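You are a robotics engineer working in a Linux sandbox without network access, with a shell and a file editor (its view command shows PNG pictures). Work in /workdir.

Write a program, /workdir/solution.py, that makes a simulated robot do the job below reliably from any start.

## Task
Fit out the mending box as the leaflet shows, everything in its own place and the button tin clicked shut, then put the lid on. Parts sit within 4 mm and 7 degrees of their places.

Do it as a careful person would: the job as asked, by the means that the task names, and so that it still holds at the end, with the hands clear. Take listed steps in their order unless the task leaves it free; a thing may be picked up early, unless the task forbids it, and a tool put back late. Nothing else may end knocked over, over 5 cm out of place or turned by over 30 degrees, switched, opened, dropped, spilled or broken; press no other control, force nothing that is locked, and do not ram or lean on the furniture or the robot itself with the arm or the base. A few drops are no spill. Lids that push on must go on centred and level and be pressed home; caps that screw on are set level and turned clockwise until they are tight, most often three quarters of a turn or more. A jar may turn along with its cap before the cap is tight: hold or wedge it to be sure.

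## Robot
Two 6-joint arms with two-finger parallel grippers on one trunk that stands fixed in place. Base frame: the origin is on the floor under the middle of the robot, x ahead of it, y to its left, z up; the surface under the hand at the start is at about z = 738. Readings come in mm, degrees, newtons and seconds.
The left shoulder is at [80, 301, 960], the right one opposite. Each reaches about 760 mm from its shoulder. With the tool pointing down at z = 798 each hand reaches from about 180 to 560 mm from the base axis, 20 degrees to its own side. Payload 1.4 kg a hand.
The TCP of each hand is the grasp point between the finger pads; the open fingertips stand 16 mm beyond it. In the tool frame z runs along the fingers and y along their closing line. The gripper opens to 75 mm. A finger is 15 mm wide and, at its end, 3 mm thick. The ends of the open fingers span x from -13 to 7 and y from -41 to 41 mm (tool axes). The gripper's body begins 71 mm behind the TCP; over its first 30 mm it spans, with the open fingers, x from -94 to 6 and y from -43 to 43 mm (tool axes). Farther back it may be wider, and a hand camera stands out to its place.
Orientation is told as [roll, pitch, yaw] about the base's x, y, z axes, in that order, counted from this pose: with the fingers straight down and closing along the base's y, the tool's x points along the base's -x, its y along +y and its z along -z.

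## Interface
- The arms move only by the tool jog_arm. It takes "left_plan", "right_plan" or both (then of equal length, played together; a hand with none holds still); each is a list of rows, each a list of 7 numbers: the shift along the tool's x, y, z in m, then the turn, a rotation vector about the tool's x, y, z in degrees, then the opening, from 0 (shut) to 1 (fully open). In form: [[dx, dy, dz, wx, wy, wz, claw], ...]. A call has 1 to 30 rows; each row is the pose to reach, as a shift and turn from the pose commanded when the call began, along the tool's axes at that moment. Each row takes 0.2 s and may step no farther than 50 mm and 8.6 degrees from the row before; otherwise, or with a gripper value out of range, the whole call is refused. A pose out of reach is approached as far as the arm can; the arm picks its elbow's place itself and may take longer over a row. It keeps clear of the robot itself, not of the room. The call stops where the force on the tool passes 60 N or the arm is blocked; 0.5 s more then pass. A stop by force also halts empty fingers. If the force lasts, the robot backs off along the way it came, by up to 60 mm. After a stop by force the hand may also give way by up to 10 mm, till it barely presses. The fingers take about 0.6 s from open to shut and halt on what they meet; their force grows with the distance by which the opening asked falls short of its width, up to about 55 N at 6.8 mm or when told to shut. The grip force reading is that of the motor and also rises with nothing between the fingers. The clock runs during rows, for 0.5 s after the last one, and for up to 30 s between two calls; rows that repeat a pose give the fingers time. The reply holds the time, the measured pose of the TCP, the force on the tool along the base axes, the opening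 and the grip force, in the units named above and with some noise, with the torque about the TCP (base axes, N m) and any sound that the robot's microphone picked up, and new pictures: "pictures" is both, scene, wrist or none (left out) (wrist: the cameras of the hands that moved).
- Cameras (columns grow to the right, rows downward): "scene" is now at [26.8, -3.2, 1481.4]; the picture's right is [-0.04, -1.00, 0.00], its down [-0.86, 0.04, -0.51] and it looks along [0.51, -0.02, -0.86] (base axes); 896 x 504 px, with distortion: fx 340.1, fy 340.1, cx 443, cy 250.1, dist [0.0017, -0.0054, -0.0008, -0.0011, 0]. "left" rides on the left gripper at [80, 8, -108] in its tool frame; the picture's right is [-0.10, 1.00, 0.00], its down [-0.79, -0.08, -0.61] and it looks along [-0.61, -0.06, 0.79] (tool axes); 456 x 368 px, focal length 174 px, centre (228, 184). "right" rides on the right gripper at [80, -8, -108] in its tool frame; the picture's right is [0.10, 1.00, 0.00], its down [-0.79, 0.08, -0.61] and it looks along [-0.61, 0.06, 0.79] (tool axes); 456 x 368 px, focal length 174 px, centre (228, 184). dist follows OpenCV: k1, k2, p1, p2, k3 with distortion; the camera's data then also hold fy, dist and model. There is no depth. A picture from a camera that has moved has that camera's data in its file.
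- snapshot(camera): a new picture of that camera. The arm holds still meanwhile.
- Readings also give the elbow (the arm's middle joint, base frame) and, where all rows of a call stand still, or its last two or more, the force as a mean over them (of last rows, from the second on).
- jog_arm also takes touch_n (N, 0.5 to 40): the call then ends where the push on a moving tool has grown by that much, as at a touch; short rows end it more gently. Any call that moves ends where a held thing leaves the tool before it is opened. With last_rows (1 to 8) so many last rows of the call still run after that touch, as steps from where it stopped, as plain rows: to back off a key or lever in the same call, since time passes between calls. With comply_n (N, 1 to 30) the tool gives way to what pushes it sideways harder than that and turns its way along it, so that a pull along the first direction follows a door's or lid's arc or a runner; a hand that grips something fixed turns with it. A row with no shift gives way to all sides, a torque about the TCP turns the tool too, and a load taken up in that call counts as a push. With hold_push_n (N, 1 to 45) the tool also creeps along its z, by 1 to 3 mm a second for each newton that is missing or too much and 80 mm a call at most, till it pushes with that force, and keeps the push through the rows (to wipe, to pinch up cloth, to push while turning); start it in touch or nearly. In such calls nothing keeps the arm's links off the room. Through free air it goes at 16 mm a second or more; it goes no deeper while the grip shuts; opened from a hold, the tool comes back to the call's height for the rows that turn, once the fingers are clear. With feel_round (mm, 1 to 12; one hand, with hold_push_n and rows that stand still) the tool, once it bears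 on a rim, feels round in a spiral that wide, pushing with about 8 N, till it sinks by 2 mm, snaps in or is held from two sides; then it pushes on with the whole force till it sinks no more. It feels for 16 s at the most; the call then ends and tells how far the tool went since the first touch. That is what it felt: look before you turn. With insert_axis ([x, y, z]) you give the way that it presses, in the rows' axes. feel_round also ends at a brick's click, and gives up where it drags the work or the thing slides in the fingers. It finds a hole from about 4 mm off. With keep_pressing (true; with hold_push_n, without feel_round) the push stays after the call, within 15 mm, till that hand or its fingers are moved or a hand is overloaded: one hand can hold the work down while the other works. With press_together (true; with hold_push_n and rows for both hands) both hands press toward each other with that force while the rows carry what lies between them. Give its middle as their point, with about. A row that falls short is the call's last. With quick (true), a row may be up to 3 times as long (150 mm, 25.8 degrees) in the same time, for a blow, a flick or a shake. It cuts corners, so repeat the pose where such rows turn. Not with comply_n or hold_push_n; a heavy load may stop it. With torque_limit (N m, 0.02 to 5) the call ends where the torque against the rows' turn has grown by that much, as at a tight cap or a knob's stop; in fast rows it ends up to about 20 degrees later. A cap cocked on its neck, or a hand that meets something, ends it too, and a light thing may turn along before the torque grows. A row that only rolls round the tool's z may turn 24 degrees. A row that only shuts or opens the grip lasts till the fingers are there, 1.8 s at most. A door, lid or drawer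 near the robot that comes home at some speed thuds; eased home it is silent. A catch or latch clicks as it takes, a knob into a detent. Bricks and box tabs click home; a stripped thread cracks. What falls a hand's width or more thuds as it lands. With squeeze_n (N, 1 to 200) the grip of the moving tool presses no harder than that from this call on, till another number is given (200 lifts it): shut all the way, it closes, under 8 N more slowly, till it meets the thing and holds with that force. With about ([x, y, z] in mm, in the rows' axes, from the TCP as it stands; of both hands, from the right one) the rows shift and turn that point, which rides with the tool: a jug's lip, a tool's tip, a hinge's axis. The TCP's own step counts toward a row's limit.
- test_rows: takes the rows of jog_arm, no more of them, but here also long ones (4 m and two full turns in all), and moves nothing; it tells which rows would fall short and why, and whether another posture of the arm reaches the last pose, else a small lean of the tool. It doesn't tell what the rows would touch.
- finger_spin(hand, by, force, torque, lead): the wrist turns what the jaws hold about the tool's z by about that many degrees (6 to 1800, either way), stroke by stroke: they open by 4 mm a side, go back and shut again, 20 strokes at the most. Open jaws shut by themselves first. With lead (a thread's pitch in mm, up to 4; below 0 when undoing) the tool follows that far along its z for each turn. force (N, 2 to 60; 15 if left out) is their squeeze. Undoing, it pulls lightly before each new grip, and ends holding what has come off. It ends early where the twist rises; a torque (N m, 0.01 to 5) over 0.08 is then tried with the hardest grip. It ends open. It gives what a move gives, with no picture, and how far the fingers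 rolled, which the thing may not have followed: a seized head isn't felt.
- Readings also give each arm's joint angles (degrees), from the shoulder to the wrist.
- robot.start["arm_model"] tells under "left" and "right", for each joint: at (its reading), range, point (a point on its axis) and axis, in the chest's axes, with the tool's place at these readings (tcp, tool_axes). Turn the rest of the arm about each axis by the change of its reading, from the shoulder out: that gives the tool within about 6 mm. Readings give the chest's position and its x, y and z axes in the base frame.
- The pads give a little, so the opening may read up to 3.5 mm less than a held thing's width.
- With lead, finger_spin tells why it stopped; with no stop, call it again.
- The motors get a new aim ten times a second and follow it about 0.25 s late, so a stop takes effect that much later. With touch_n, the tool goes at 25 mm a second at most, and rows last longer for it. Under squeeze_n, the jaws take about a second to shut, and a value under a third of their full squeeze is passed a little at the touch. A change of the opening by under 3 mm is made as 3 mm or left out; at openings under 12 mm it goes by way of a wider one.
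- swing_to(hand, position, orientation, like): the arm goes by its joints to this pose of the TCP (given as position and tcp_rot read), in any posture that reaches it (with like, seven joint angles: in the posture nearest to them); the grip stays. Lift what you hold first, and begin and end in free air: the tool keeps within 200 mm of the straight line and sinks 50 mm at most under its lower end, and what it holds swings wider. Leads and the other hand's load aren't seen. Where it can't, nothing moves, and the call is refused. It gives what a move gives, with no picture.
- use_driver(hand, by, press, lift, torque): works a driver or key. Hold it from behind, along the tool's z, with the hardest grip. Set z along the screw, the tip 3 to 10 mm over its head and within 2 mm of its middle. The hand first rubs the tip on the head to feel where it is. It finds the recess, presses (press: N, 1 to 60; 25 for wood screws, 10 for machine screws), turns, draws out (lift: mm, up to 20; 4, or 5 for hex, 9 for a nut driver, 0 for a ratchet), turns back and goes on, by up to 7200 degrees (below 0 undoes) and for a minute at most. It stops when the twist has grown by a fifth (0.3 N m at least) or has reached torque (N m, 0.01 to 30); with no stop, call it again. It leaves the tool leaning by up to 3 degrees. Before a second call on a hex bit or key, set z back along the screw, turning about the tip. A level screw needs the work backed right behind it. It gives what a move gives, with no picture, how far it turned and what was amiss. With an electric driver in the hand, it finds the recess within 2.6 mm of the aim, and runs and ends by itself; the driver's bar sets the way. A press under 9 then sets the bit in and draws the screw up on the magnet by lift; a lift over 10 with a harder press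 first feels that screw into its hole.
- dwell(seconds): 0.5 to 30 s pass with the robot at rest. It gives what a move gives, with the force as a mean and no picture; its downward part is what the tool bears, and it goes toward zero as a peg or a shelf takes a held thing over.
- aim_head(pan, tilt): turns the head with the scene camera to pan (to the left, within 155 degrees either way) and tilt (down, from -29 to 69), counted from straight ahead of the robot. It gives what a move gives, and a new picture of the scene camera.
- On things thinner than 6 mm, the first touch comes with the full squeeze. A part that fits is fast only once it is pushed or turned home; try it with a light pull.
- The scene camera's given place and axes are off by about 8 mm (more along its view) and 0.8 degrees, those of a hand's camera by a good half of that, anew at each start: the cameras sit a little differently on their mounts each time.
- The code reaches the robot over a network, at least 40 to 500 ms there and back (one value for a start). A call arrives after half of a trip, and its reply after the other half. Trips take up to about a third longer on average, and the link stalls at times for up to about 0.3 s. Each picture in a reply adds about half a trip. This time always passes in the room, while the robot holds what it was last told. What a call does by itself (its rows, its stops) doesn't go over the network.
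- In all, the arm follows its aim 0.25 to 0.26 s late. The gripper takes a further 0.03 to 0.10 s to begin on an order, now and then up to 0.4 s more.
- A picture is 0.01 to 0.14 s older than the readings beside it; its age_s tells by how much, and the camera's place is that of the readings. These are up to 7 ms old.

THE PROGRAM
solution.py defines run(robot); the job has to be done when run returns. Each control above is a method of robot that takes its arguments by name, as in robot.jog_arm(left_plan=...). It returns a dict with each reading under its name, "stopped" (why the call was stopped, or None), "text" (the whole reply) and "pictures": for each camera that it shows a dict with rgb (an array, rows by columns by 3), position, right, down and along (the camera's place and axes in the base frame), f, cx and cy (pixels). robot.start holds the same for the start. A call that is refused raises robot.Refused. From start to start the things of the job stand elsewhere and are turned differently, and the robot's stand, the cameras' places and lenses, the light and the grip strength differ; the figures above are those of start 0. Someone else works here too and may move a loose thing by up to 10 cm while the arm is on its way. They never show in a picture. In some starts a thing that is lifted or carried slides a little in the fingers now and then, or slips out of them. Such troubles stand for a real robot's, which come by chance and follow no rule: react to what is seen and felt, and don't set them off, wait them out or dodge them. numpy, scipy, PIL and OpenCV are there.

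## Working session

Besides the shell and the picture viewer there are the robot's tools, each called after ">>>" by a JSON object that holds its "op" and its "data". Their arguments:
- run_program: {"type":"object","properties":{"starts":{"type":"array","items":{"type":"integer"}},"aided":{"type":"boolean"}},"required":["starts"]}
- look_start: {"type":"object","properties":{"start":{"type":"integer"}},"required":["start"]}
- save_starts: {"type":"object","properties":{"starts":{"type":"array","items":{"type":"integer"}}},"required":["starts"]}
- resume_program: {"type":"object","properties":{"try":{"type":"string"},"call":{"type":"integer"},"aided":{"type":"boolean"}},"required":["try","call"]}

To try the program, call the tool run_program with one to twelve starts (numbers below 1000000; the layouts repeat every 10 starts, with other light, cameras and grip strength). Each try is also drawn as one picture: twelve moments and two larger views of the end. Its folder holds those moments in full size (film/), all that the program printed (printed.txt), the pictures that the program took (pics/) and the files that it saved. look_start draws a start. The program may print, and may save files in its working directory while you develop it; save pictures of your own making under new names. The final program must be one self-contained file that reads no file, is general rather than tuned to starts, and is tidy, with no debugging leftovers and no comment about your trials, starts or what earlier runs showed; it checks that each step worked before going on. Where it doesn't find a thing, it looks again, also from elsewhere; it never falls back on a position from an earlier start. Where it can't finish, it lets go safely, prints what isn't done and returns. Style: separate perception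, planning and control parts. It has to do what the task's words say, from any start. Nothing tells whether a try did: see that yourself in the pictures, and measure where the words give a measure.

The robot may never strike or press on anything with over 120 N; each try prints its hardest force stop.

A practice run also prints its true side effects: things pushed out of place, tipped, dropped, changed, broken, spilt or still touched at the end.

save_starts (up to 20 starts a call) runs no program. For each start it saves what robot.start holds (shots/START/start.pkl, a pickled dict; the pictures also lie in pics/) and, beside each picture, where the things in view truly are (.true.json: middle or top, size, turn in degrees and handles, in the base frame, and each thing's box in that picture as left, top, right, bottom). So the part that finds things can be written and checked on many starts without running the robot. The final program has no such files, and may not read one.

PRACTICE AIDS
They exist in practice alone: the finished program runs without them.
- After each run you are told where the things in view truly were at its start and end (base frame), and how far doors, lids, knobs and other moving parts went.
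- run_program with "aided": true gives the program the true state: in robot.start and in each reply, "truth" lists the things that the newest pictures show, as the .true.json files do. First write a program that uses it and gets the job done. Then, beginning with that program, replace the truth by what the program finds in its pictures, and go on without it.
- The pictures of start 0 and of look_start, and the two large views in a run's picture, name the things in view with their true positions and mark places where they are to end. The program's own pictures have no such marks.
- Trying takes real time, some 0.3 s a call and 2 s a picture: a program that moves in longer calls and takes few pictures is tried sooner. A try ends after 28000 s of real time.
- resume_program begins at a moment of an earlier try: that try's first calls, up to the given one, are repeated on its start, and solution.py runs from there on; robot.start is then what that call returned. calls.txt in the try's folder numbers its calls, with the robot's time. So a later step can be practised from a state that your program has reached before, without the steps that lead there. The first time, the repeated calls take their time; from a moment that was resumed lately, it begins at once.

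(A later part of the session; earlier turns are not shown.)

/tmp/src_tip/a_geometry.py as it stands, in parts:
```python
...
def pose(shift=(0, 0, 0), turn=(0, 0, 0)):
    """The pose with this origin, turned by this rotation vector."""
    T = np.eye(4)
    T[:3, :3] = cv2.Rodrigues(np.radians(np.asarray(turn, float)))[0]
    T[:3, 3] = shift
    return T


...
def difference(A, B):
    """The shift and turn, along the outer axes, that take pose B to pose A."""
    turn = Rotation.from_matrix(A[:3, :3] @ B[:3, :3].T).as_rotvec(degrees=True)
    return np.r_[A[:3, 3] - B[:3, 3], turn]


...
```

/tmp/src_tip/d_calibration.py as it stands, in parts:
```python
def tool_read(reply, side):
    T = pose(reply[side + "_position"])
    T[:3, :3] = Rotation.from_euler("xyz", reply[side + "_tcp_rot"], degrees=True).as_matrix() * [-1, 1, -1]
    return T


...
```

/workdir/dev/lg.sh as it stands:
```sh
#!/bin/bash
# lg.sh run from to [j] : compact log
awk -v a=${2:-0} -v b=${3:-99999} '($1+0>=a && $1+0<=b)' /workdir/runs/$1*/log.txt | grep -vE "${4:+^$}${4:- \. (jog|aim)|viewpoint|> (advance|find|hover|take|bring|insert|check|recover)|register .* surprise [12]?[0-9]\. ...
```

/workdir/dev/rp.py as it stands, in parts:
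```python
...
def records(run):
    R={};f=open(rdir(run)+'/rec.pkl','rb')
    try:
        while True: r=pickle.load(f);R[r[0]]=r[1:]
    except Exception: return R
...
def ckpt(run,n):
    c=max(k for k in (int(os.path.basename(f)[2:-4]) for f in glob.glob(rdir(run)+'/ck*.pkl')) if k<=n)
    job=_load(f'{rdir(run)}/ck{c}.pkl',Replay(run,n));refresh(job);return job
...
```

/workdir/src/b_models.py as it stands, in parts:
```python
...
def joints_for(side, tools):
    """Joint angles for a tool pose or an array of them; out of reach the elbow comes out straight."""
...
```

```bash
cd /workdir && cat dev/pic.py; cat dev/ovm.py; cat dev/rp.py; ls runs/028_start10/pics | tail -5; ls runs/028_start10/pics | wc -l; ls runs/028_start10/ov | tail -30 | tr '\n' ' '; cat dev/build.py
```

```text
"python dev/pic.py run cols scale n[:cam] ..."
exec(open('/workdir/dev/rp.py').read())
ims,L=[],[]
for a in sys.argv[4:]:
    n,*c=a.split(':')
    for k,p in reply(sys.argv[1],int(n))['pictures'].items():
        if not c or k[0]==c[0]: ims.append(np.uint8(np.clip(p['rgb']*1.2,0,255)));L.append(f'{n} {k}')
mont(ims,int(sys.argv[2]),'/workdir/v/m.png',float(sys.argv[3]),L)
"ovm.py run pattern [cols] [from] [to] -> v/m.png montage of overlays"
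import sys,glob,cv2,os
sys.path.insert(0,'/workdir/dev')
from mont import mont
run,pat=sys.argv[1:3];cols=int(sys.argv[3]) if len(sys.argv)>3 else 3
a=int(sys.argv[4]) if len(sys.argv)>4 else 0;b=int(sys.argv[5]) if len(sys.argv)>5 else 99999
F=[f for f in sorted(glob.glob(f'/workdir/runs/{run}*/ov/*{pat}*')) if a<=int(os.path.basename(f)[:4])<=b]
print(len(F));mont([cv2.imread(f)[...,::-1] for f in F],cols,'/workdir/v/m.png',float(os.environ.get('S',1)))
"exec this: replay helpers.  job=replay('006_start5',ck=None,until=N)"
exec(open('/workdir/dev/dv.py').read())
STOP_AT=RESUME=None;MAXBAD=99
exec(compile(open('/workdir/dev/wrap.py').read(),'/workdir/dev/wrap.py','exec'))
D.pics=False;D.log=sys.stdout
def rdir(run): return sorted(glob.glob(f'/workdir/runs/{run}*'),key=len)[0]
@functools.lru_cache(2)
def records(run):
    R={};f=open(rdir(run)+'/rec.pkl','rb')
    try:
        while True: r=pickle.load(f);R[r[0]]=r[1:]
    except Exception: return R
def reply(run,n): return _unpack(records(run)[n][2])
class End(BaseException): pass
class Replay:
    Refused=ValueError
    def __init__(s,run,until): s.run,s.until,s.start=run,until,reply(run,0)
    def __getattr__(s,name):
        def call(**kw):
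            if D.n>=s.until or D.n+1 not in records(s.run): raise End
            n0,k0,o=records(s.run)[D.n+1]
            if n0!=name or set(k0)!=set(kw): LOG('DIVERGED',n0,list(k0),name,list(kw));raise End
            o=_unpack(o);_seen(name,kw,o);return o
        return call
def ckpt(run,n):
    c=max(k for k in (int(os.path.basename(f)[2:-4]) for f in glob.glob(rdir(run)+'/ck*.pkl')) if k<=n)
    job=_load(f'{rdir(run)}/ck{c}.pkl',Replay(run,n));refresh(job);return job
def replay(run,until,fresh=False):
    try:
        if fresh: D.n=0;job=Job(Replay(run,until));job.get_bearings()
        else: job=ckpt(run,until-1)
        job.fit_out()
    except End: pass
    return job
def forward(job,run,upto):
    "advance the calibration through recorded calls without replaying decisions; returns {n:[views]}"
    V={};w=job.world
    for n in range(D.n+1,upto+1):
        o=reply(run,n);D.n=n;job.arms.reply=o
        for t in o.get('truth') or []: D.truth[t['name']]=[u for u in o['truth'] if u['name']==t['name']];D.fresh[t['name']]=n
        for c in SIDES: w.calibration.travelled(c,tool_read(o,c))
        for c in o['pictures']:
            v=w.view(o,c);V.setdefault(n,[]).append(v)
            if c!='scene' and w.overlooks_box(v): w.register(v)
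    return V
969_left.png
976_scene.json
976_scene.png
977_scene.json
977_scene.png
480
0842_seat_short_divider_2.jpg 0842_seat_silver_thimble.jpg 0842_seat_tape_measure.jpg 0842_seat_tin_lid.jpg 0842_seat_white_reel.jpg 0842_seat_yellow_reel.jpg 0844_review_box_lid.jpg 0846_review_box_lid.jpg 0855_review_box_lid.jpg 0863_held_box_lid.jpg 0865_held_box_lid.jpg 0889_seat_box_lid.jpg 0907_seat_black_reel.jpg 0907_seat_blue_reel.jpg 0907_seat_darning_mushroom.jpg 0907_seat_gold_thimble.jpg 0907_seat_green_needle_case.jpg 0907_seat_green_reel.jpg 0907_seat_long_divider.jpg 0907_seat_pin_cushion.jpg 0907_seat_purple_needle_case.jpg 0907_seat_red_reel.jpg 0907_seat_short_divider_1.jpg 0907_seat_short_divider_2.jpg 0907_seat_silver_thimble.jpg 0907_seat_tin_lid.jpg 0907_seat_white_reel.jpg 0907_seat_yellow_reel.jpg 0909_seat_darning_mushroom.jpg 0909_seat_tape_measure.jpg "build.py final | build.py [stop=NAME] [resume=runs/x/ckN.pkl]"
import sys,glob,os
s=''.join(open(f).read() for f in sorted(glob.glob('/workdir/src/[a-z]_*.py')))
a=dict(x.split('=',1) for x in sys.argv[1:] if '=' in x)
if 'final' not in sys.argv:
    s=s.replace('import copy\n',"import os;os.environ['OMP_NUM_THREADS']=os.environ['OPENBLAS_NUM_THREADS']='1';import copy\n",1)
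    s+=f"\nMAXT={a.get('maxt',5000)};MAXBAD={a.get('bad',4)};STOP_AT={a.get('stop')!r};RESUME={a.get('resume') and os.path.abspath(a['resume'])!r}\n"+open('/workdir/dev/wrap.py').read().replace("exec(open('/workdir/dev/hooks.py').read())",open('/workdir/dev/hooks.py').read())
    if 'extra' in a: s+='\n'+open(a['extra']).read()
compile(s,'solution.py','exec');open('/workdir/solution.py','w').write(s);print(len(s.split('\n')),'lines')
```

```bash
cd /workdir && python dev/pic.py 028_start10 4 0.9 863 865 889:l 891:l 901:l 907:r
```

```text
(no output)
```

View /workdir/v/m.png

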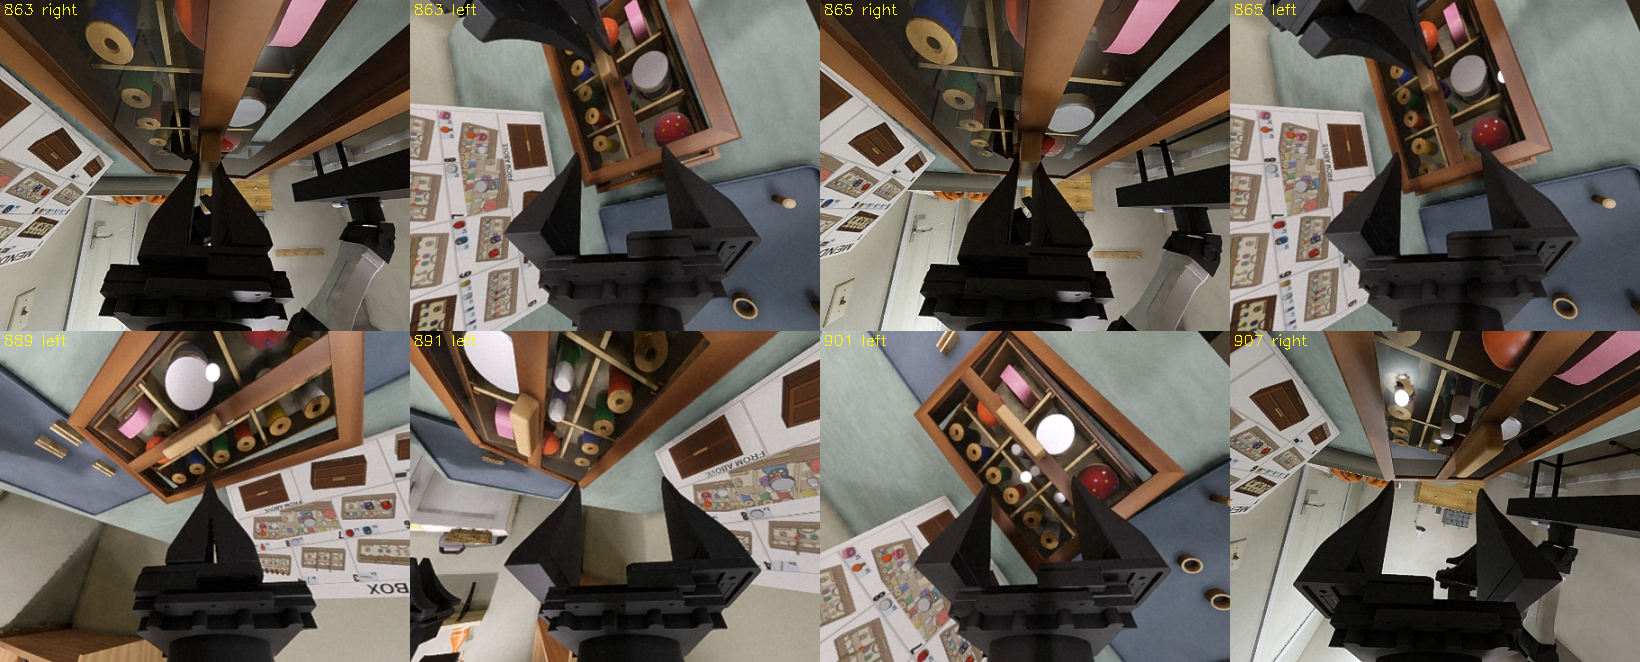

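```bash
cd /workdir && W=210 X="path|register|seen_through" dev/lg.sh 028_start10 855 888 j | head -50; cat dev/wrap.py | head -80
```

```text
855  jog r 1 {'pictures': 'wrist'} [458.8, -321.9, 805.2] F [0.9, 0.2, 1.0] w 33.0 
855 review box lid True [461.4 -322.7 776.2] tilt 0 cert 0.31 terr [0.4 -0.7 1.2]
856  jog r 1 [457.6, -322.6, 805.3] F [-0.2, -0.3, 0.3] w 33.0 
856 lower -0.7
857  jog r 1 {'squeeze_n': 55} [457.6, -322.4, 805.2] F [-1.4, -0.6, 0.5] w 12.9 
858  jog r 10 [454.4, -323.1, 891.7] F [0.2, 0.0, -1.8] w 12.9 
858 > bring
858 put cost 1.6 [523 42 843] tilt 37 onward 0.0 tilt 0
859  jog r 24 [550.8, -10.2, 899.0] F [-3.4, -1.2, -2.5] w 12.9 
860  jog r 5 [512.7, 36.9, 862.2] F [-1.1, -0.6, -0.8] w 12.9 
860 viewpoint left cost 4.1 [513 165 886] tilt 43
861  jog l 24 [498.8, 169.0, 889.3] F [0.1, -0.3, 0.4] w 74.6 
862  jog l 2 [511.7, 161.2, 883.3] F [0.0, -0.5, 0.0] w 74.6 
863  jog lr 1 {'pictures': 'wrist'} [512.7, 37.2, 863.1] F [0.0, -0.7, -2.3] w 12.9 
863 in_hand box lid agr 0.64 moved(tool) [1.3 -0.5 -1.8 -0 -0.2 0.1] off seat [-14.4 -14.3 19 -2.5 4.5 -0.4]  [0.8 1.6 1.4]
863 > insert
864  jog r 2 [517.9, 45.3, 854.1] F [-0.7, -0.4, -1.8] w 12.9 
865  jog lr 1 {'pictures': 'wrist'} [517.9, 45.3, 854.3] F [0.2, -0.8, -1.6] w 12.9 
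865 in_hand box lid agr 0.63 moved(tool) [0.7 -0 -0.6 0 -0.1 0] off seat [-5.9 -7.6 10 -1 1.6 0.1]  [1.1 -1 1.4]
866  jog r 1 [520.2, 50.3, 852.3] F [2.8, -1.2, 1.9] w 12.9 
867  jog r 1 [520.0, 49.9, 851.0] F [0.9, -2.4, 5.8] w 12.9 
868  jog r 1 [520.2, 50.4, 852.2] F [1.7, 0.7, -0.2] w 12.9 
868 lower 9.3
869  jog r 1 {'squeeze_n': 200} [522.3, 51.5, 852.8] F [-1.7, -2.2, -0.9] w 21.1 
870  jog r 5 [506.4, 40.9, 880.6] F [-2.1, -1.1, -0.2] w 21.1 
870 > press_home
871  jog r 24 [328.2, -178.2, 973.8] F [0.1, 0.6, 0.0] w 21.1 
872  jog r 17 [339.2, -320.6, 969.6] F [1.4, 0.4, 0.7] w 21.1 
873  jog l 20 [523.7, 47.0, 877.7] F [2.5, -1.0, 0.3] w 0.0 
874  jog l 1 [520.6, 44.5, 871.5] F [-3.1, 1.3, 0.4] w 0.0 
875  jog l 1 [520.7, 44.4, 867.6] F [-1.8, 1.8, -0.1] w 0.0 
876  jog l 1 [521.0, 44.4, 863.5] F [1.4, -1.3, 0.9] w 0.0 
877  jog l 1 [521.2, 44.3, 858.0] F [0.9, 0.0, 0.3] w 0.0 
878  jog l 1 [521.8, 44.3, 854.3] F [0.4, 0.4, 0.1] w 0.0 
879  jog l 1 [521.4, 44.9, 851.4] F [1.3, -1.8, 0.6] w 0.0 
879 lower -1.3
880  jog l 15 {'hold_push_n': 30, 'insert_axis': [0.34, -0.0, 0.94]} [520.5, 45.8, 836.7] F [-5.0, 2.3, 29.5] w 0.0 
881  jog l 10 {'hold_push_n': 1, 'insert_axis': [0.34, -0.0, 0.94]} [522.3, 43.9, 844.5] F [-1.1, -0.1, 3.7] w 0.0 
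882  jog l 2 [520.5, 44.1, 862.0] F [-1.0, 0.8, 0.0] w 0.0 
883  jog l 1 [519.1, 43.6, 857.0] F [1.0, -0.6, 0.6] w 0.0 
884  jog l 1 [519.0, 44.0, 851.5] F [0.4, -0.2, -0.7] w 0.0 
884 lower -0.2
885  jog l 15 {'hold_push_n': 45, 'insert_axis': [0.34, -0.0, 0.94]} [517.3, 45.7, 829.5] F [-7.7, 4.4, 43.0] w 0.0 
886  jog l 10 {'hold_push_n': 1, 'insert_axis': [0.34, -0.0, 0.94]} [520.7, 42.7, 844.3] F [-1.9, 1.1, 3.5] w 0.0 
887  jog l 2 [519.1, 44.1, 860.2] F [0.1, 0.6, -0.4] w 0.0 
888  jog l 4 [519.7, 43.8, 906.5] F [-2.7, 1.4, -0.6] w 0.0 


# ---------------- DEV WRAPPER ----------------
import os,sys,time,pickle,traceback,io
np.set_printoptions(suppress=True,linewidth=220,precision=1)
cv2.setNumThreads(1)
_G=globals()
class _P(pickle.Pickler):
    def persistent_id(s,o):
        if isinstance(o,type) and _G.get(o.__name__) is o and o.__module__==Body.__module__: return o.__name__
        if o is PLATFORM: return 'PLATFORM'
class _U(pickle.Unpickler):
    def persistent_load(s,n): return _G[n]
class D: bad=0;n=0;log=None;depth=0;truth={};job=None;t0=time.time();pics=True;rt=0;fresh={}
def LOG(*a): print(f'{D.n:4d} {D.rt:5.0f}s '+' '*D.depth,*a,file=D.log,flush=True)
def _tn(n): return {'box lid':'mending box lid','box':'mending box'}.get(n,n.replace(' reel',' thread reel').rstrip(' 12'))
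def _st(p):
    if p is None or p.T is None: return 'None'
    L=D.truth.get(_tn(p.name),[]);s=f'{p.centre.round(1)} tilt {angle_between(p.T[:3,2],UP):.0f} cert {p.certainty:.2f}'
    if L: s+=f" terr {min((p.centre-t['centre'] for t in L),key=length).round(1)}"+('' if D.fresh[_tn(p.name)]==D.n else '(old)')
    return s
def _pack(o):
    o=dict(o);o['pictures']={c:{**p,'rgb':cv2.imencode('.png',np.asarray(p['rgb']),[cv2.IMWRITE_PNG_COMPRESSION,1])[1]} for c,p in (o.get('pictures') or {}).items()};return o
def _unpack(o):
    o=dict(o);o['pictures']={c:{**p,'rgb':cv2.imdecode(p['rgb'],1)} for c,p in o['pictures'].items()};return o
def _seen(name,kw,o):
    D.n+=1;D.rt=o['t'];T={}
    for t in o.get('truth') or []: T.setdefault(t['name'],[]).append(t);D.fresh[t['name']]=D.n
    D.truth.update(T)
    sides=[c for c in SIDES if c+'_plan' in kw];c=sides[-1] if sides else 'left'
    extra=[l for l in o['text'].split('\n') if not l.startswith(('t:','left_','right_','chest','head','left joints allow','right joints allow','pictures','truth')) and 'pics/' not in l]
    LOG('.',name[:3],''.join(x[0] for x in sides),len(kw.get(c+'_plan',[])),{k:(np.round(v,2).tolist() if isinstance(v,list) else v) for k,v in kw.items() if '_plan' not in k} or '',o[c+'_position'],'F',o[c+'_contact_force'],'w',o[c+'_grip_width'],' | '.join(extra).replace('the force on the tool changed by as much as was asked; the commanded pose now lies on the row\'s line, as far along as the tool got','touch')[:400])
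class Rec:
    def __init__(s,r): s.r,s.start,s.Refused,s.f=r,r.start,r.Refused,open('rec.pkl','wb');pickle.dump((D.n,'start',{},_pack(r.start)),s.f)
    def __getattr__(s,name):
        def call(**kw):
            if os.path.exists('/workdir/STOP') or time.time()-D.t0>MAXT: raise KeyboardInterrupt
            o=getattr(s.r,name)(**kw);_seen(name,kw,o);pickle.dump((D.n,name,kw,_pack(o)),s.f);s.f.flush();return o
        return call
def _ov(tag,body,views,world):
    if not D.pics or body is None or body.T is None or not views: return
    ims=[]
    for v in views[-3:]:
        c=v.project(body.centre).clip(0,v.size);r=float(np.clip(1.5*body.reach*v.f/length(body.centre-v.eye),30,190));s=150/r
        M=np.array([[s,0,150-c[0]*s],[0,s,150-c[1]*s]]);im=cv2.warpAffine(np.clip(v.rgb*1.15,0,255).astype(np.uint8),M,(300,300),flags=cv2.INTER_CUBIC)
        w=body.outward(body.edges(v.eye)[0]);w=w[v.sees(w,[body]+world.fixed()+world.known(body)+v.hands,.3)]
        for p in v.project(w): cv2.circle(im,tuple(np.int32((M@[*p,1])*16).tolist()),10,(0,255,255),-1,cv2.LINE_AA,4)
        ims.append(im)
    im=np.hstack(ims)[...,::-1].copy();cv2.putText(im,f'{D.n} {tag} {body.name}',(3,14),0,.5,(0,255,255),1)
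    os.makedirs('ov',exist_ok=True);cv2.imwrite(f"ov/{D.n:04d}_{tag}_{body.name.replace(' ','_')}.jpg",im)
def _hook(cls,name,after=None,before=None):
    f=getattr(cls,name)
    def g(s,*a,**k):
        if before: before(s,*a,**k)
        t=time.process_time();D.depth+=1
        try: r=f(s,*a,**k)
        except Mishap as e:
            if not hasattr(e,'told'): e.told=1;LOG('MISHAP',name,e);D.bad+=1
            raise
        finally: D.depth-=1
        m=after and after(s,r,*a,**k)
        if m: LOG(name,m,f'[{time.process_time()-t:.1f}s]')
        return r
    setattr(cls,name,g)
def _tl(T): return 'None' if T is None else f'{T[:3,3].round()} tilt {angle_between(T[:3,2],-UP):.0f}'
def _ck(s,part):
    r=s.arms.robot;s.arms.robot=None
    if D.pics:
        with open(f'ck{D.n}.pkl','wb') as f: _P(f).dump((D.n,s,D.truth,D.fresh))
    s.arms.robot=r;LOG('ATTEMPT',part.name,part.failures,f'real {time.time()-D.t0:.0f} cpu {time.process_time():.0f}')
    if os.path.exists('/workdir/STOP') or os.path.exists('STOP') or (STOP_AT or '#') in part.name or D.bad>=MAXBAD: raise KeyboardInterrupt
exec(open('/workdir/dev/hooks.py').read())
_run=run
def _load(path,robot):
    D.n,job,D.truth,D.fresh=_U(open(path,'rb')).load();job.arms.robot=robot;return job
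def run(robot):
    D.log=open('log.txt','w');init=Job.__init__
    def keep(s,r):
        if RESUME: s.__dict__.update(_load(RESUME,r).__dict__);s.arms.reply=r.start;Job.get_bearings=lambda s:None;refresh(s)
        else: init(s,r)
```

```bash
cd /workdir && cat > /tmp/t1.py <<'E'
exec(open('/workdir/dev/rp.py').read())
run='028_start10'
job=ckpt(run,833)
R=records(run)
cmd=None
for n in range(857,871):
    name,kw,o=R[n]
    T=tool_read(o,'right')
    if 'right_plan' in kw:
        r=np.array(kw['right_plan'][-1]); 
        cmd=T if cmd is None else cmd@pose(r[:3]*1000,r[3:6])
    print(n,np.round(o['right_joint angles'],1),'cmd',joints_for('right',cmd),'d',difference(T,cmd),o['right_torque'])
print(R[860][2]['text'][-600:])
E
python /tmp/t1.py; sed -n 1,146p src/d_calibration.py
```

```text
857 [ -2.2  20.8   0.  130.3  -9.2  92.9   1.4] cmd [ -2.2  20.8 130.3  -9.1   2.9   1.4] d [0. 0. 0. 0. 0. 0.] [0.01, -0.03, 0.03]
858 [ -2.3   8.4   0.  121.6  12.9  92.8   1.3] cmd [ -2.4   8.5 121.   12.6   2.7   1.2] d [-3.9  0.4 -3.3 -0.   0.8 -0.2] [-0.03, -0.02, 0.01]
859 [ 26.3  61.4   0.   32.6  62.1  64.7 -45.8] cmd [ 26.3  61.5  32.5  61.9 -25.9 -46.3] d [-0.2 -2.3 -0.4 -0.5  0.2 -0.8] [-0.01, -0.01, 0.0]
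860 [ 31.1  73.2   0.   17.1  72.9  59.2 -54.6] cmd [ 31.3  73.4  16.8  73.3 -30.9 -54.6] d [ 2.2 -1.3  0.1 -0.  -0.2 -0.3] [0.0, -0.02, 0.0]
861 [ 31.1  73.8   0.   15.8  73.6  59.2 -54.6] cmd [ 31.3  73.4  16.8  73.3 -30.9 -54.6] d [ 2.2 -1.   1.  -0.  -0.2 -0.3] [-0.04, -0.01, 0.01]
862 [ 31.1  73.8   0.   15.8  73.6  59.2 -54.6] cmd [ 31.3  73.4  16.8  73.3 -30.9 -54.6] d [ 2.2 -1.   1.  -0.  -0.2 -0.3] [0.03, -0.03, 0.01]
863 [ 31.1  73.8   0.   15.8  73.6  59.2 -54.6] cmd [ 31.3  73.4  16.8  73.3 -30.9 -54.6] d [ 2.2 -1.   1.  -0.  -0.2 -0.3] [0.01, 0.01, 0.04]
864 [ 31.7  67.    0.   32.   61.   59.6 -54.2] cmd [ 31.8  66.2  33.3  58.7 -30.6 -54.4] d [-4.1 -4.2 -3.4 -1.1  1.4 -0.4] [0.02, 0.03, 0.03]
865 [ 31.7  67.    0.   32.   61.   59.6 -54.2] cmd [ 31.8  66.2  33.3  58.7 -30.6 -54.4] d [-4.1 -4.2 -3.2 -1.1  1.4 -0.4] [0.06, 0.02, 0.04]
866 [ 32.   66.    0.   34.8  57.6  59.7 -53.6] cmd [ 32.1  66.   35.   56.2 -30.4 -53.8] d [-3.3 -3.6 -0.5 -0.6  1.1 -0.2] [0.21, 0.15, 0.07]
867 [ 32.   65.8   0.   35.4  57.1  59.6 -53.6] cmd [ 32.1  65.8  36.2  55.  -30.4 -53.8] d [-3.9 -3.9  2.  -0.7  1.2 -0.2] [-0.02, -0.01, 0.09]
868 [ 32.   66.3   0.   34.2  57.9  59.6 -53.6] cmd [ 32.   65.8  35.2  56.  -30.4 -53.8] d [-3.8 -3.2 -1.1 -0.8  1.2 -0.3] [-0.03, -0.11, 0.09]
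869 [ 32.   66.6   0.   33.6  57.8  59.7 -53.6] cmd [ 32.   65.8  35.2  56.  -30.4 -53.8] d [-1.7 -2.1 -0.5 -0.6  0.8 -0.3] [-0.04, -0.04, 0.02]
870 [ 31.9  68.3   0.   22.8  70.9  59.6 -53.6] cmd [ 32.   69.3  21.2  72.1 -30.4 -53.9] d [ 1.3 -0.   1.4  0.3 -0.3 -0.3] [-0.01, -0.04, 0.01]
.6
left_grasp_force: 0.0
left_joint angles: [0.9, 1.9, 0.0, 103.7, 65.8, 91.1, -25.1]
left_elbow: [89.2, 299.9, 1223.9]
right_position: [512.7, 36.9, 862.2]
right_tcp_rot: [3.4, -34.5, 89.3]
right_contact_force: [-1.1, -0.6, -0.8]
right_torque: [0.0, -0.02, 0.0]
right_grip_width: 12.9
right_grasp_force: 54.9
right_joint angles: [31.1, 73.2, 0.0, 17.1, 72.9, 59.2, -54.6]
right_elbow: [292.9, -159.0, 1036.0]
right joints allow a turn about the tool's z of: [0.0, -60.0]
chest position: [-0.0, 0.2, 960.0]
chest axes: [[1.0, 0.0, 0.0], [0.0, 1.0, 0.0], [0.0, 0.0, 1.0]]
head pan, tilt: [-15.0, 56.0]


def tool_read(reply, side):
    T = pose(reply[side + "_position"])
    T[:3, :3] = Rotation.from_euler("xyz", reply[side + "_tcp_rot"], degrees=True).as_matrix() * [-1, 1, -1]
    return T


class Calibration:
    """A Kalman filter for the errors of arms and cameras, with the box as its measuring mark."""

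    ARM_SPREADS = {
        "base": (2.5, 2.5, 3.0, 0.3, 0.3, 0.01),
        "joints": (0.6, 0.4, 0.4, 2.2, 1.8, 2.2),
        "sag": (0.3, 0.15, 0.08),
        "play": (0.08, 0.05, 0.04, 0.06, 0.04, 0.08),
        "tool": (0.8, 0.5, 1.3, 0.3, 0.3, 0.3),
    }
    USUAL_SAG = np.array([0.4, 0.1, 0.22])
    LAG = np.array([0.10, 0.06, 0.02, 0.03, 0.03, 0.05])
    TRUE_POSTURE = np.array([0.0, 35.0, 70.0, 75.0, 0.0, 0.0])

    def __init__(self, start):
        spreads = {"box": (200, 200, 15, 30), "scale": (0.05,), "scene": (5, 5, 9, 0.6, 0.6, 0.6)}
        spreads.update({(side, key): spread for side in SIDES for key, spread in self.ARM_SPREADS.items()})
        ends = np.cumsum([len(spread) for spread in spreads.values()])
        self.slots = {key: np.arange(end - len(spreads[key]), end) for key, end in zip(spreads, ends)}
        self.state, self.covariance = np.zeros(ends[-1]), np.diag(np.concatenate(list(spreads.values())) ** 2)
        self.state[self.slots["scale"]] = 1.0
        self.joints = {side: joints_for(side, tool_read(start, side)) for side in SIDES}
        self.sense = {side: np.zeros(6) for side in SIDES}
        self.mounts = {side: inverse(tool_read(start, side)) @ View(start["pictures"][side]).told for side in SIDES}

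    def __getitem__(self, key):
        return self.state[self.slots[key]]

    @property
    def box_pose(self):
        return pose(self["box"][:3], UP * self["box"][3])

    @property
    def scale(self):
        return self["scale"][0]

    def joint_errors(self, side, joints):
        """By how much the joints truly stand beyond their readings."""
        levers = np.subtract(*(np.sin(np.radians(np.cumsum(q[1:4]))) for q in (joints, self.TRUE_POSTURE)))
        loads = np.cumsum((levers * [0.55, 0.35, 0.1])[::-1])[::-1] / [1.0, 0.45, 0.1]
        sag = np.r_[0, (self.USUAL_SAG + self[side, "sag"]) * loads, 0, 0]
        return self[side, "joints"] + self[side, "play"] + sag - self.LAG * self.sense[side]

    def base_error(self, side):
        """The arm's misplacement as a whole; straight ahead the joints' errors hardly shift the TCP."""
        read, true = (joint_frames(side, self.TRUE_POSTURE + error)[-1][:3, 3] for error in (0, self[side, "joints"]))
        return moved(np.eye(4), self[side, "base"][:3] + read - true, self[side, "base"][3:], read)

    def true_tool(self, side, read):
        joints = joints_for(side, read)
        bent = joint_frames(side, joints + self.joint_errors(side, joints))[-1] @ inverse(joint_frames(side, joints)[-1])
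        return self.base_error(side) @ bent @ read @ pose(*self[side, "tool"].reshape(2, 3))

    def reading_for(self, side, tool):
        """The reading at which the tool truly has this pose."""
        read = tool
        for _ in range(4):
            read = moved(read, *difference(tool, self.true_tool(side, read)).reshape(2, 3))
        return read

    def room(self, side, tools):
        """How far tool poses lie within the arm's range: in degrees of a joint, or in mm of its stretch."""
        joints = joints_for(side, inverse(self.base_error(side)) @ tools) - self[side, "joints"]
        rooms = np.minimum(joints - JOINT_LIMITS[0], JOINT_LIMITS[1] - joints)
        rooms[..., 2] = np.minimum(rooms[..., 2], 515.6 - 516.2 * np.cos(np.radians(joints[..., 2] - 13.8) / 2))
        return rooms.min(-1)

    def camera_pose(self, view):
        if view.camera == "scene":
            return view.told @ pose(*self["scene"].reshape(2, 3))
        return self.true_tool(view.camera, tool_read(view.reply, view.camera)) @ self.mounts[view.camera]

    def travelled(self, side, read):
        """Follows the arm: each joint lags against its last turn, and its other play is forgotten as it turns."""
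        turns = joints_for(side, read) - self.joints[side]
        self.joints[side] = self.joints[side] + turns
        self.sense[side] = np.clip(self.sense[side] + turns / 0.12, -1, 1)
        slots = self.slots[side, "play"]
        kept = np.exp(-np.abs(turns).max() / 25) * (0.8 + 0.2 * np.exp(-np.abs(turns) / 0.3))
        self.state[slots] *= kept
        self.covariance[slots] *= kept[:, None]
        self.covariance[:, slots] *= kept
        self.covariance[slots, slots] += (1 - kept ** 2) * np.square(self.ARM_SPREADS["play"])

    def arm_may_be_off(self, side):
        slots = self.slots[side, "play"]
        self.covariance[slots, slots] += 8 * np.square(self.ARM_SPREADS["play"])

    def box_may_have_moved(self, distance):
        slots = self.slots["box"]
        self.covariance[slots, slots] += np.square([distance, distance, 0, distance / 2.5])

    def fix_frame(self):
        """From now on the box's present pose and size count as true, so that things found stay where they are."""
        slots = np.r_[self.slots["box"], self.slots["scale"]]
        tied = self.covariance[slots]
        self.covariance = self.covariance - tied.T @ np.linalg.solve(tied[:, slots] * (1 + 1e-6), tied)

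    def mount_camera(self, side, views):
        """Finds how a camera sits on its hand from the open fingers, which stay sharp in the mean of its views."""
        view, given = copy.copy(views[0]), self.mounts[side]
        view.rgb = np.mean([v.rgb for v in views], 0)
        sight = view, Body("fingers", finger_solids(FULL_OPENING), np.eye(4)), [Body("palm", palm_solids(FULL_OPENING), np.eye(4))]

        def arrange(x):
            view.T = moved(given, x[:3] * 3, x[3:] * 0.3)

        search(arrange, grid(*[(3, 0.33)] * 3, *[(0, 1)] * 3), sight)
        given = view.T
        fit(arrange, 6, lambda: [sight], (6, 4, 2))
        self.mounts[side] = view.T

    def learn(self, view, box, noise, limit=np.inf):
        """Takes in a view that was fitted to the box, unless it is more surprising than the limit.

        noise is the covariance of the camera's fitted pose. Returns the surprise, which is about 6 as a rule.
        """
        seen = inverse(box.T) @ view.T

        def misfit(state):
            self.state = state
            scaled = seen.copy()
            scaled[:3, 3] *= self.scale / box.scale
            return difference(self.box_pose @ scaled, self.camera_pose(view))

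        before = state = self.state.copy()
        for _ in range(2):
            base = misfit(state)
            J = np.array([misfit(state + 1e-4 * e) - base for e in np.eye(len(state))]).T / 1e-4
            news = J @ (state - before) - base
            weight = np.linalg.inv(J @ self.covariance @ J.T + noise)
            gain = self.covariance @ J.T @ weight
            state = before + gain @ news
        self.state, surprise = before, news @ weight @ news
        if surprise < limit:
            self.state, self.covariance = state, self.covariance - gain @ J @ self.covariance
            self.covariance = (self.covariance + self.covariance.T) / 2
        return surprise
```

```bash
cd /workdir && W=170 X="path|seen_through|jog [lr] [0-9]+ \[" dev/lg.sh 028_start13 815 843 j | head -40; echo; W=170 X="path|seen_through|jog [lr] [0-9]+ \[" dev/lg.sh 028_start11 797 893 j | grep -v "check_seat .* True" | uniq | head -70
```

```text
815  jog r 1 {'pictures': 'wrist'} [405.5, 25.9, 867.4] F [1.7, 1.1, -5.1] w 14.1 
815 register right agr 0.27 surprise inf box [407.9 15.7 741.8 -109.2]
815 register right agr 0.27 surprise inf box [407.9 15.7 741.8 -109.2]
815 register right agr 0.27 surprise inf box [407.9 15.7 741.8 -109.2]
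815 register right agr 0.27 surprise inf box [407.9 15.7 741.8 -109.2]
815 in_hand box lid agr 0.66 moved(tool) [-0.1 0.1 0.2 -0 0 -0] off seat [0.6 1 12.2 0.3 0.1 0] own-only 0 [1.6 1.5 -1.5]
820 lower 2.9
821  jog r 1 {'squeeze_n': 200} [405.2, 24.8, 857.6] F [-0.6, -1.2, -1.7] w 22.0 
822 > press_home
829 lower 10.9
830  jog l 15 {'hold_push_n': 30, 'insert_axis': [0.17, -0.0, 0.98]} [399.9, 13.4, 865.0] F [-0.8, 1.1, 28.6] w 0.0 
831  jog l 10 {'hold_push_n': 1, 'insert_axis': [0.17, -0.0, 0.98]} [403.6, 12.2, 872.4] F [-1.7, 1.2, 1.7] w 0.0 
834 lower 10.3
835  jog l 15 {'hold_push_n': 45, 'insert_axis': [0.17, -0.0, 0.98]} [400.6, 14.3, 860.3] F [-2.5, 2.9, 46.3] w 0.0 
836  jog l 10 {'hold_push_n': 1, 'insert_axis': [0.17, -0.0, 0.98]} [404.6, 12.1, 872.6] F [-2.1, 2.1, 2.5] w 0.0 
839  jog r 1 {'pictures': 'wrist'} [331.9, -313.9, 982.3] F [0.3, -0.5, 0.1] w 22.0 
839 > check
839 check_seat box lid True off [0.2 0.3 -2.3 0.1 0.2 0] [408.3 16 818] tilt 0 cert 0.30 terr [0.3 1 -4]
839 > recover
843 END [] real 2056 cpu 223

797  jog lr 1 {'pictures': 'wrist'} [468.4, -247.6, 893.8] F [1.0, 0.3, 0.6] w 74.7 
797 register right agr 0.61 surprise 1.4 box [530.9 38.8 734.9 -98.4]
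797 register left agr 0.56 surprise 3.7 box [530.9 38.7 734.9 -98.3]
797 > check
797 ATTEMPT box lid 0 real 1749 cpu 207
797 > advance
797 > inspect
797 viewpoint left cost 5.3 [551 55 878] tilt 25
797 viewpoint right cost 5.6 [532 -15 880] tilt 25
799  jog l 1 {'pictures': 'wrist'} [555.7, 56.3, 871.7] F [1.7, 0.2, -0.4] w 74.7 
799 register left agr 0.60 surprise 7.9 box [530.7 38.6 734.9 -98.3]
799 viewpoint left cost 6.6 [565 119 871] tilt 28
799 viewpoint right cost 7.1 [535 -24 889] tilt 52
801  jog l 1 {'pictures': 'wrist'} [570.0, 117.9, 865.8] F [-0.4, -0.4, -0.1] w 74.7 
801 register left agr 0.53 surprise 3.2 box [530.7 38.7 734.9 -98.3]
801 > check
801 check_seat gold thimble False off [-0.7 0.3 1.1 0.6 -0.2 0] [542.8 147.7 785.6] tilt 1 cert 0.38 terr [-0.2 -1.3 0.6]
801 viewpoint left cost 4.2 [573 190 867] tilt 41
801 viewpoint right cost 6.5 [536 107 879] tilt 58
803  jog l 1 {'pictures': 'wrist'} [576.3, 187.8, 862.4] F [0.1, -1.0, 0.7] w 74.7 
803 register left agr 0.63 surprise 5.2 box [530.8 38.8 734.9 -98.3]
803 check_seat gold thimble False off [-0.8 0.2 1.1 0.6 -0.2 0] [542.8 147.7 785.6] tilt 1 cert 0.38 terr [-0.2 -1.3 0.6]
803 viewpoint left cost 4.9 [561 177 876] tilt 61
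803 viewpoint right cost 6.4 [549 130 855] tilt 46
806  jog l 1 {'pictures': 'wrist'} [563.8, 176.5, 865.2] F [-0.6, -0.5, -1.0] w 74.7 
806 register left agr 0.58 surprise 17.6 box [530.6 38.8 734.9 -98.4]
806 > check
806 check_seat pin cushion False off [0.2 -0.8 1.9 -0.2 -1.1 -0] [492.1 134.4 773.4] tilt 1 cert 0.24 terr [-0.9 -1.6 1.4]
806 viewpoint left cost 2.4 [491 106 855] tilt 39
806 viewpoint right cost 5.5 [509 138 868] tilt 48
808  jog l 1 {'pictures': 'wrist'} [491.2, 107.0, 850.0] F [1.0, -1.4, 0.1] w 74.7 
808 register left agr 0.53 surprise 2.1 box [530.6 38.8 734.9 -98.3]
808 check_seat pin cushion False off [0.2 -0.8 1.9 -0.2 -1.1 -0] [492.1 134.4 773.4] tilt 1 cert 0.24 terr [-0.9 -1.6 1.4]
808 viewpoint left cost 4.3 [520 137 862] tilt 46
808 viewpoint right cost 5.5 [477 107 872] tilt 60
810  jog l 1 {'pictures': 'wrist'} [522.0, 136.8, 856.1] F [1.5, -0.4, 0.1] w 74.7 
810 register left agr 0.59 surprise 7.8 box [530.6 38.7 734.9 -98.3]
810 check_seat pin cushion False off [0.3 -0.7 1.9 -0.2 -1.1 -0] [492.1 134.4 773.4] tilt 1 cert 0.24 terr [-0.9 -1.6 1.4]
810 viewpoint left cost 5.4 [495 156 853] tilt 37
810 viewpoint right cost 5.4 [521 122 854] tilt 49
814  jog r 1 {'pictures': 'wrist'} [520.0, 122.7, 857.2] F [-1.3, -1.8, -0.1] w 74.7 
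814 > check
814 check_seat tin lid False off [-0.1 -0.9 -4.8 -1.1 5.8 -0] [479.9 45.4 783.2] tilt 6 cert 0.37
814 viewpoint left cost 4.9 [450 43 848] tilt 35
814 viewpoint right cost 4.6 [490 15 889] tilt 62
816  jog r 1 {'pictures': 'wrist'} [493.0, 13.6, 894.7] F [-0.9, -0.4, 0.5] w 74.7 
816 register right agr 0.66 surprise 12.5 box [530.4 38.5 734.9 -98.3]
816 > check
816 check_seat tape measure False off [-1.6 -1.3 3.1 -9 5.6 -1.5] [458.6 -43.2 773] tilt 86 cert 0.48
816 viewpoint left cost 4.6 [450 -9 864] tilt 31
816 viewpoint right cost 2.4 [429 -15 853] tilt 42
818  jog r 1 {'pictures': 'wrist'} [426.7, -15.4, 854.5] F [0.6, 0.3, 0.2] w 74.7 
818 register right agr 0.55 surprise 10.5 box [530.5 38.7 734.9 -98.3]
818 > find
818 viewpoint right cost 1.6 [491 -276 855] tilt 30
820  jog r 1 {'pictures': 'wrist'} [492.8, -272.0, 851.8] F [1.1, 0.4, -0.7] w 74.7 
820 register right agr 0.70 surprise 7.8 box [530.6 38.7 734.9 -98.3]
820 review box lid True [483 -318.8 772.2] tilt 0 cert 0.19 terr [-0 -1.8 -0.8]
820 viewpoint right cost 2.7 [504 -301 847] tilt 37
823  jog r 1 {'pictures': 'wrist'} [506.6, -301.0, 845.4] F [-0.4, 0.7, -0.1] w 74.7 
823 review box lid True [483.3 -319.9 772] tilt 0 cert 0.27 terr [0.3 -2.9 -1]
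823 > hover
823 pick box lid cost 2.3 right [478 -319 803] tilt 38 width 13 stations 1
825  jog r 1 {'pictures': 'wrist'} [481.8, -318.1, 845.1] F [0.1, 0.3, -0.4] w 33.2 
825 review box lid True [483.7 -320.1 772.7] tilt 0 cert 0.32 terr [0.7 -3.1 -0.3]
825 > take
832 lower 0.4
833  jog r 1 {'pictures': 'wrist'} [480.6, -318.9, 801.8] F [-0.5, -0.2, -0.2] w 33.2 
833 review box lid True [483.7 -320.4 773.1] tilt 0 cert 0.26 terr [0.7 -3.4 0.1]
834 lower -0.1
```

```bash
cd /workdir && W=170 X="path|viewpoint|jog [lr] [0-9]+ \[" dev/lg.sh 028_start11 835 893 | grep -v "check_seat .* True" | uniq | head -40; echo;  W=170 X="path|viewpoint|jog [lr] [0-9]+ \[" dev/lg.sh 028_start15 868 882 | uniq | head -30; python dev/pic.py 028_start15 4 0.9 876 878 880
```

```text
836 put cost 1.2 [530 34 844] tilt 38 onward 0.0 tilt 0
841 register left agr 0.29 surprise inf box [530.6 38.7 734.9 -98.3]
841 register left agr 0.32 surprise inf box [530.6 38.7 734.9 -98.3]
841 register left agr 0.31 surprise inf box [530.6 38.7 734.9 -98.3]
841 in_hand box lid agr 0.63 moved(tool) [1.8 -0.1 2.2 0 -0.3 0.1] off seat [-4.6 -4.9 33.8 -1.2 0.8 -0.4]  [0.4 0.3 -0.9]
843 register left agr 0.28 surprise inf box [530.6 38.6 734.9 -98.3]
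843 register left agr 0.25 surprise inf box [530.6 38.6 734.9 -98.3]
843 register left agr 0.26 surprise inf box [530.6 38.6 734.9 -98.3]
843 register right agr 0.22 surprise inf box [530.6 38.6 734.9 -98.3]
843 register right agr 0.19 surprise inf box [530.6 38.6 734.9 -98.3]
843 register right agr 0.20 surprise inf box [530.6 38.6 734.9 -98.3]
843 in_hand box lid agr 0.61 moved(tool) [-0.1 -0.1 0.1 -0.1 -0.1 0.1] off seat [-1.7 -2.7 8.8 -0.5 0.4 -0.2]  [0 0.3 0.1]
847 lower 3.4
849 > press_home
856 lower 12.0
861 lower 10.5
866 register left agr 0.30 surprise inf box [530.6 38.6 734.9 -98.3]
873 register scene agr 0.45 surprise inf box [530.6 38.6 734.9 -98.3]
873 register scene agr 0.42 surprise inf box [530.6 38.6 734.9 -98.3]
873 MISHAP advance the box was not where it had been
873 ATTEMPT box lid 1.0 real 1963 cpu 236
873 > inspect
876 register left agr 0.20 surprise inf box [530.6 38.6 734.9 -98.3]
876 register left agr 0.18 surprise inf box [530.6 38.6 734.9 -98.3]
876 register left agr 0.11 surprise inf box [530.6 38.6 734.9 -98.3]
879 register left agr 0.15 surprise inf box [530.6 38.6 734.9 -98.3]
879 register left agr 0.12 surprise inf box [530.6 38.6 734.9 -98.3]
879 register left agr 0.24 surprise inf box [530.6 38.6 734.9 -98.3]
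879 seen_through 0.00 agr 0.51
879 seen_through 0.06 agr 0.73
879 seen_through 0.02 agr 0.85
879 check_seat short divider 2 False off [-1.2 -2.6 0.6 -6.2 0.8 0.2] [523.2 -6.1 766.2] tilt 6 cert 0.42 terr [-1.8 -2.1 0.2]
885 register right agr 0.15 surprise inf box [530.6 38.6 734.9 -98.3]
885 register right agr 0.19 surprise inf box [530.6 38.6 734.9 -98.3]
885 register right agr 0.20 surprise inf box [530.6 38.6 734.9 -98.3]
892 register scene agr 0.43 surprise inf box [530.6 38.6 734.9 -98.3]
892 register scene agr 0.38 surprise inf box [530.6 38.6 734.9 -98.3]
892 MISHAP check the box was not where it had been
892 ATTEMPT short divider 2 0.25 real 2022 cpu 250

870 register left agr 0.18 surprise inf box [479.3 -117.8 743 -101.8]
870 register left agr 0.17 surprise inf box [479.3 -117.8 743 -101.8]
870 register left agr 0.14 surprise inf box [479.3 -117.8 743 -101.8]
870 register right agr 0.03 surprise inf box [479.3 -117.8 743 -101.8]
870 register right agr 0.04 surprise inf box [479.3 -117.8 743 -101.8]
870 register right agr 0.09 surprise inf box [479.3 -117.8 743 -101.8]
870 in_hand box lid agr 0.63 moved(tool) [0.8 0.9 1 -0.1 0 -0.1] off seat [0.1 -1.8 34.9 -0.3 0.2 0.1]  [1.5 0.6 -0.1]
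872 register left agr 0.20 surprise inf box [479.3 -117.8 743 -101.8]
872 register left agr 0.17 surprise inf box [479.3 -117.8 743 -101.8]
872 register left agr 0.14 surprise inf box [479.3 -117.8 743 -101.8]
872 register right agr 0.04 surprise inf box [479.3 -117.8 743 -101.8]
872 register right agr 0.03 surprise inf box [479.3 -117.8 743 -101.8]
872 register right agr 0.07 surprise inf box [479.3 -117.8 743 -101.8]
880 MISHAP insert the box was not where it had been
881 put cost 0.2 [357 -460 812] tilt 8 onward 0.0 tilt 0
```

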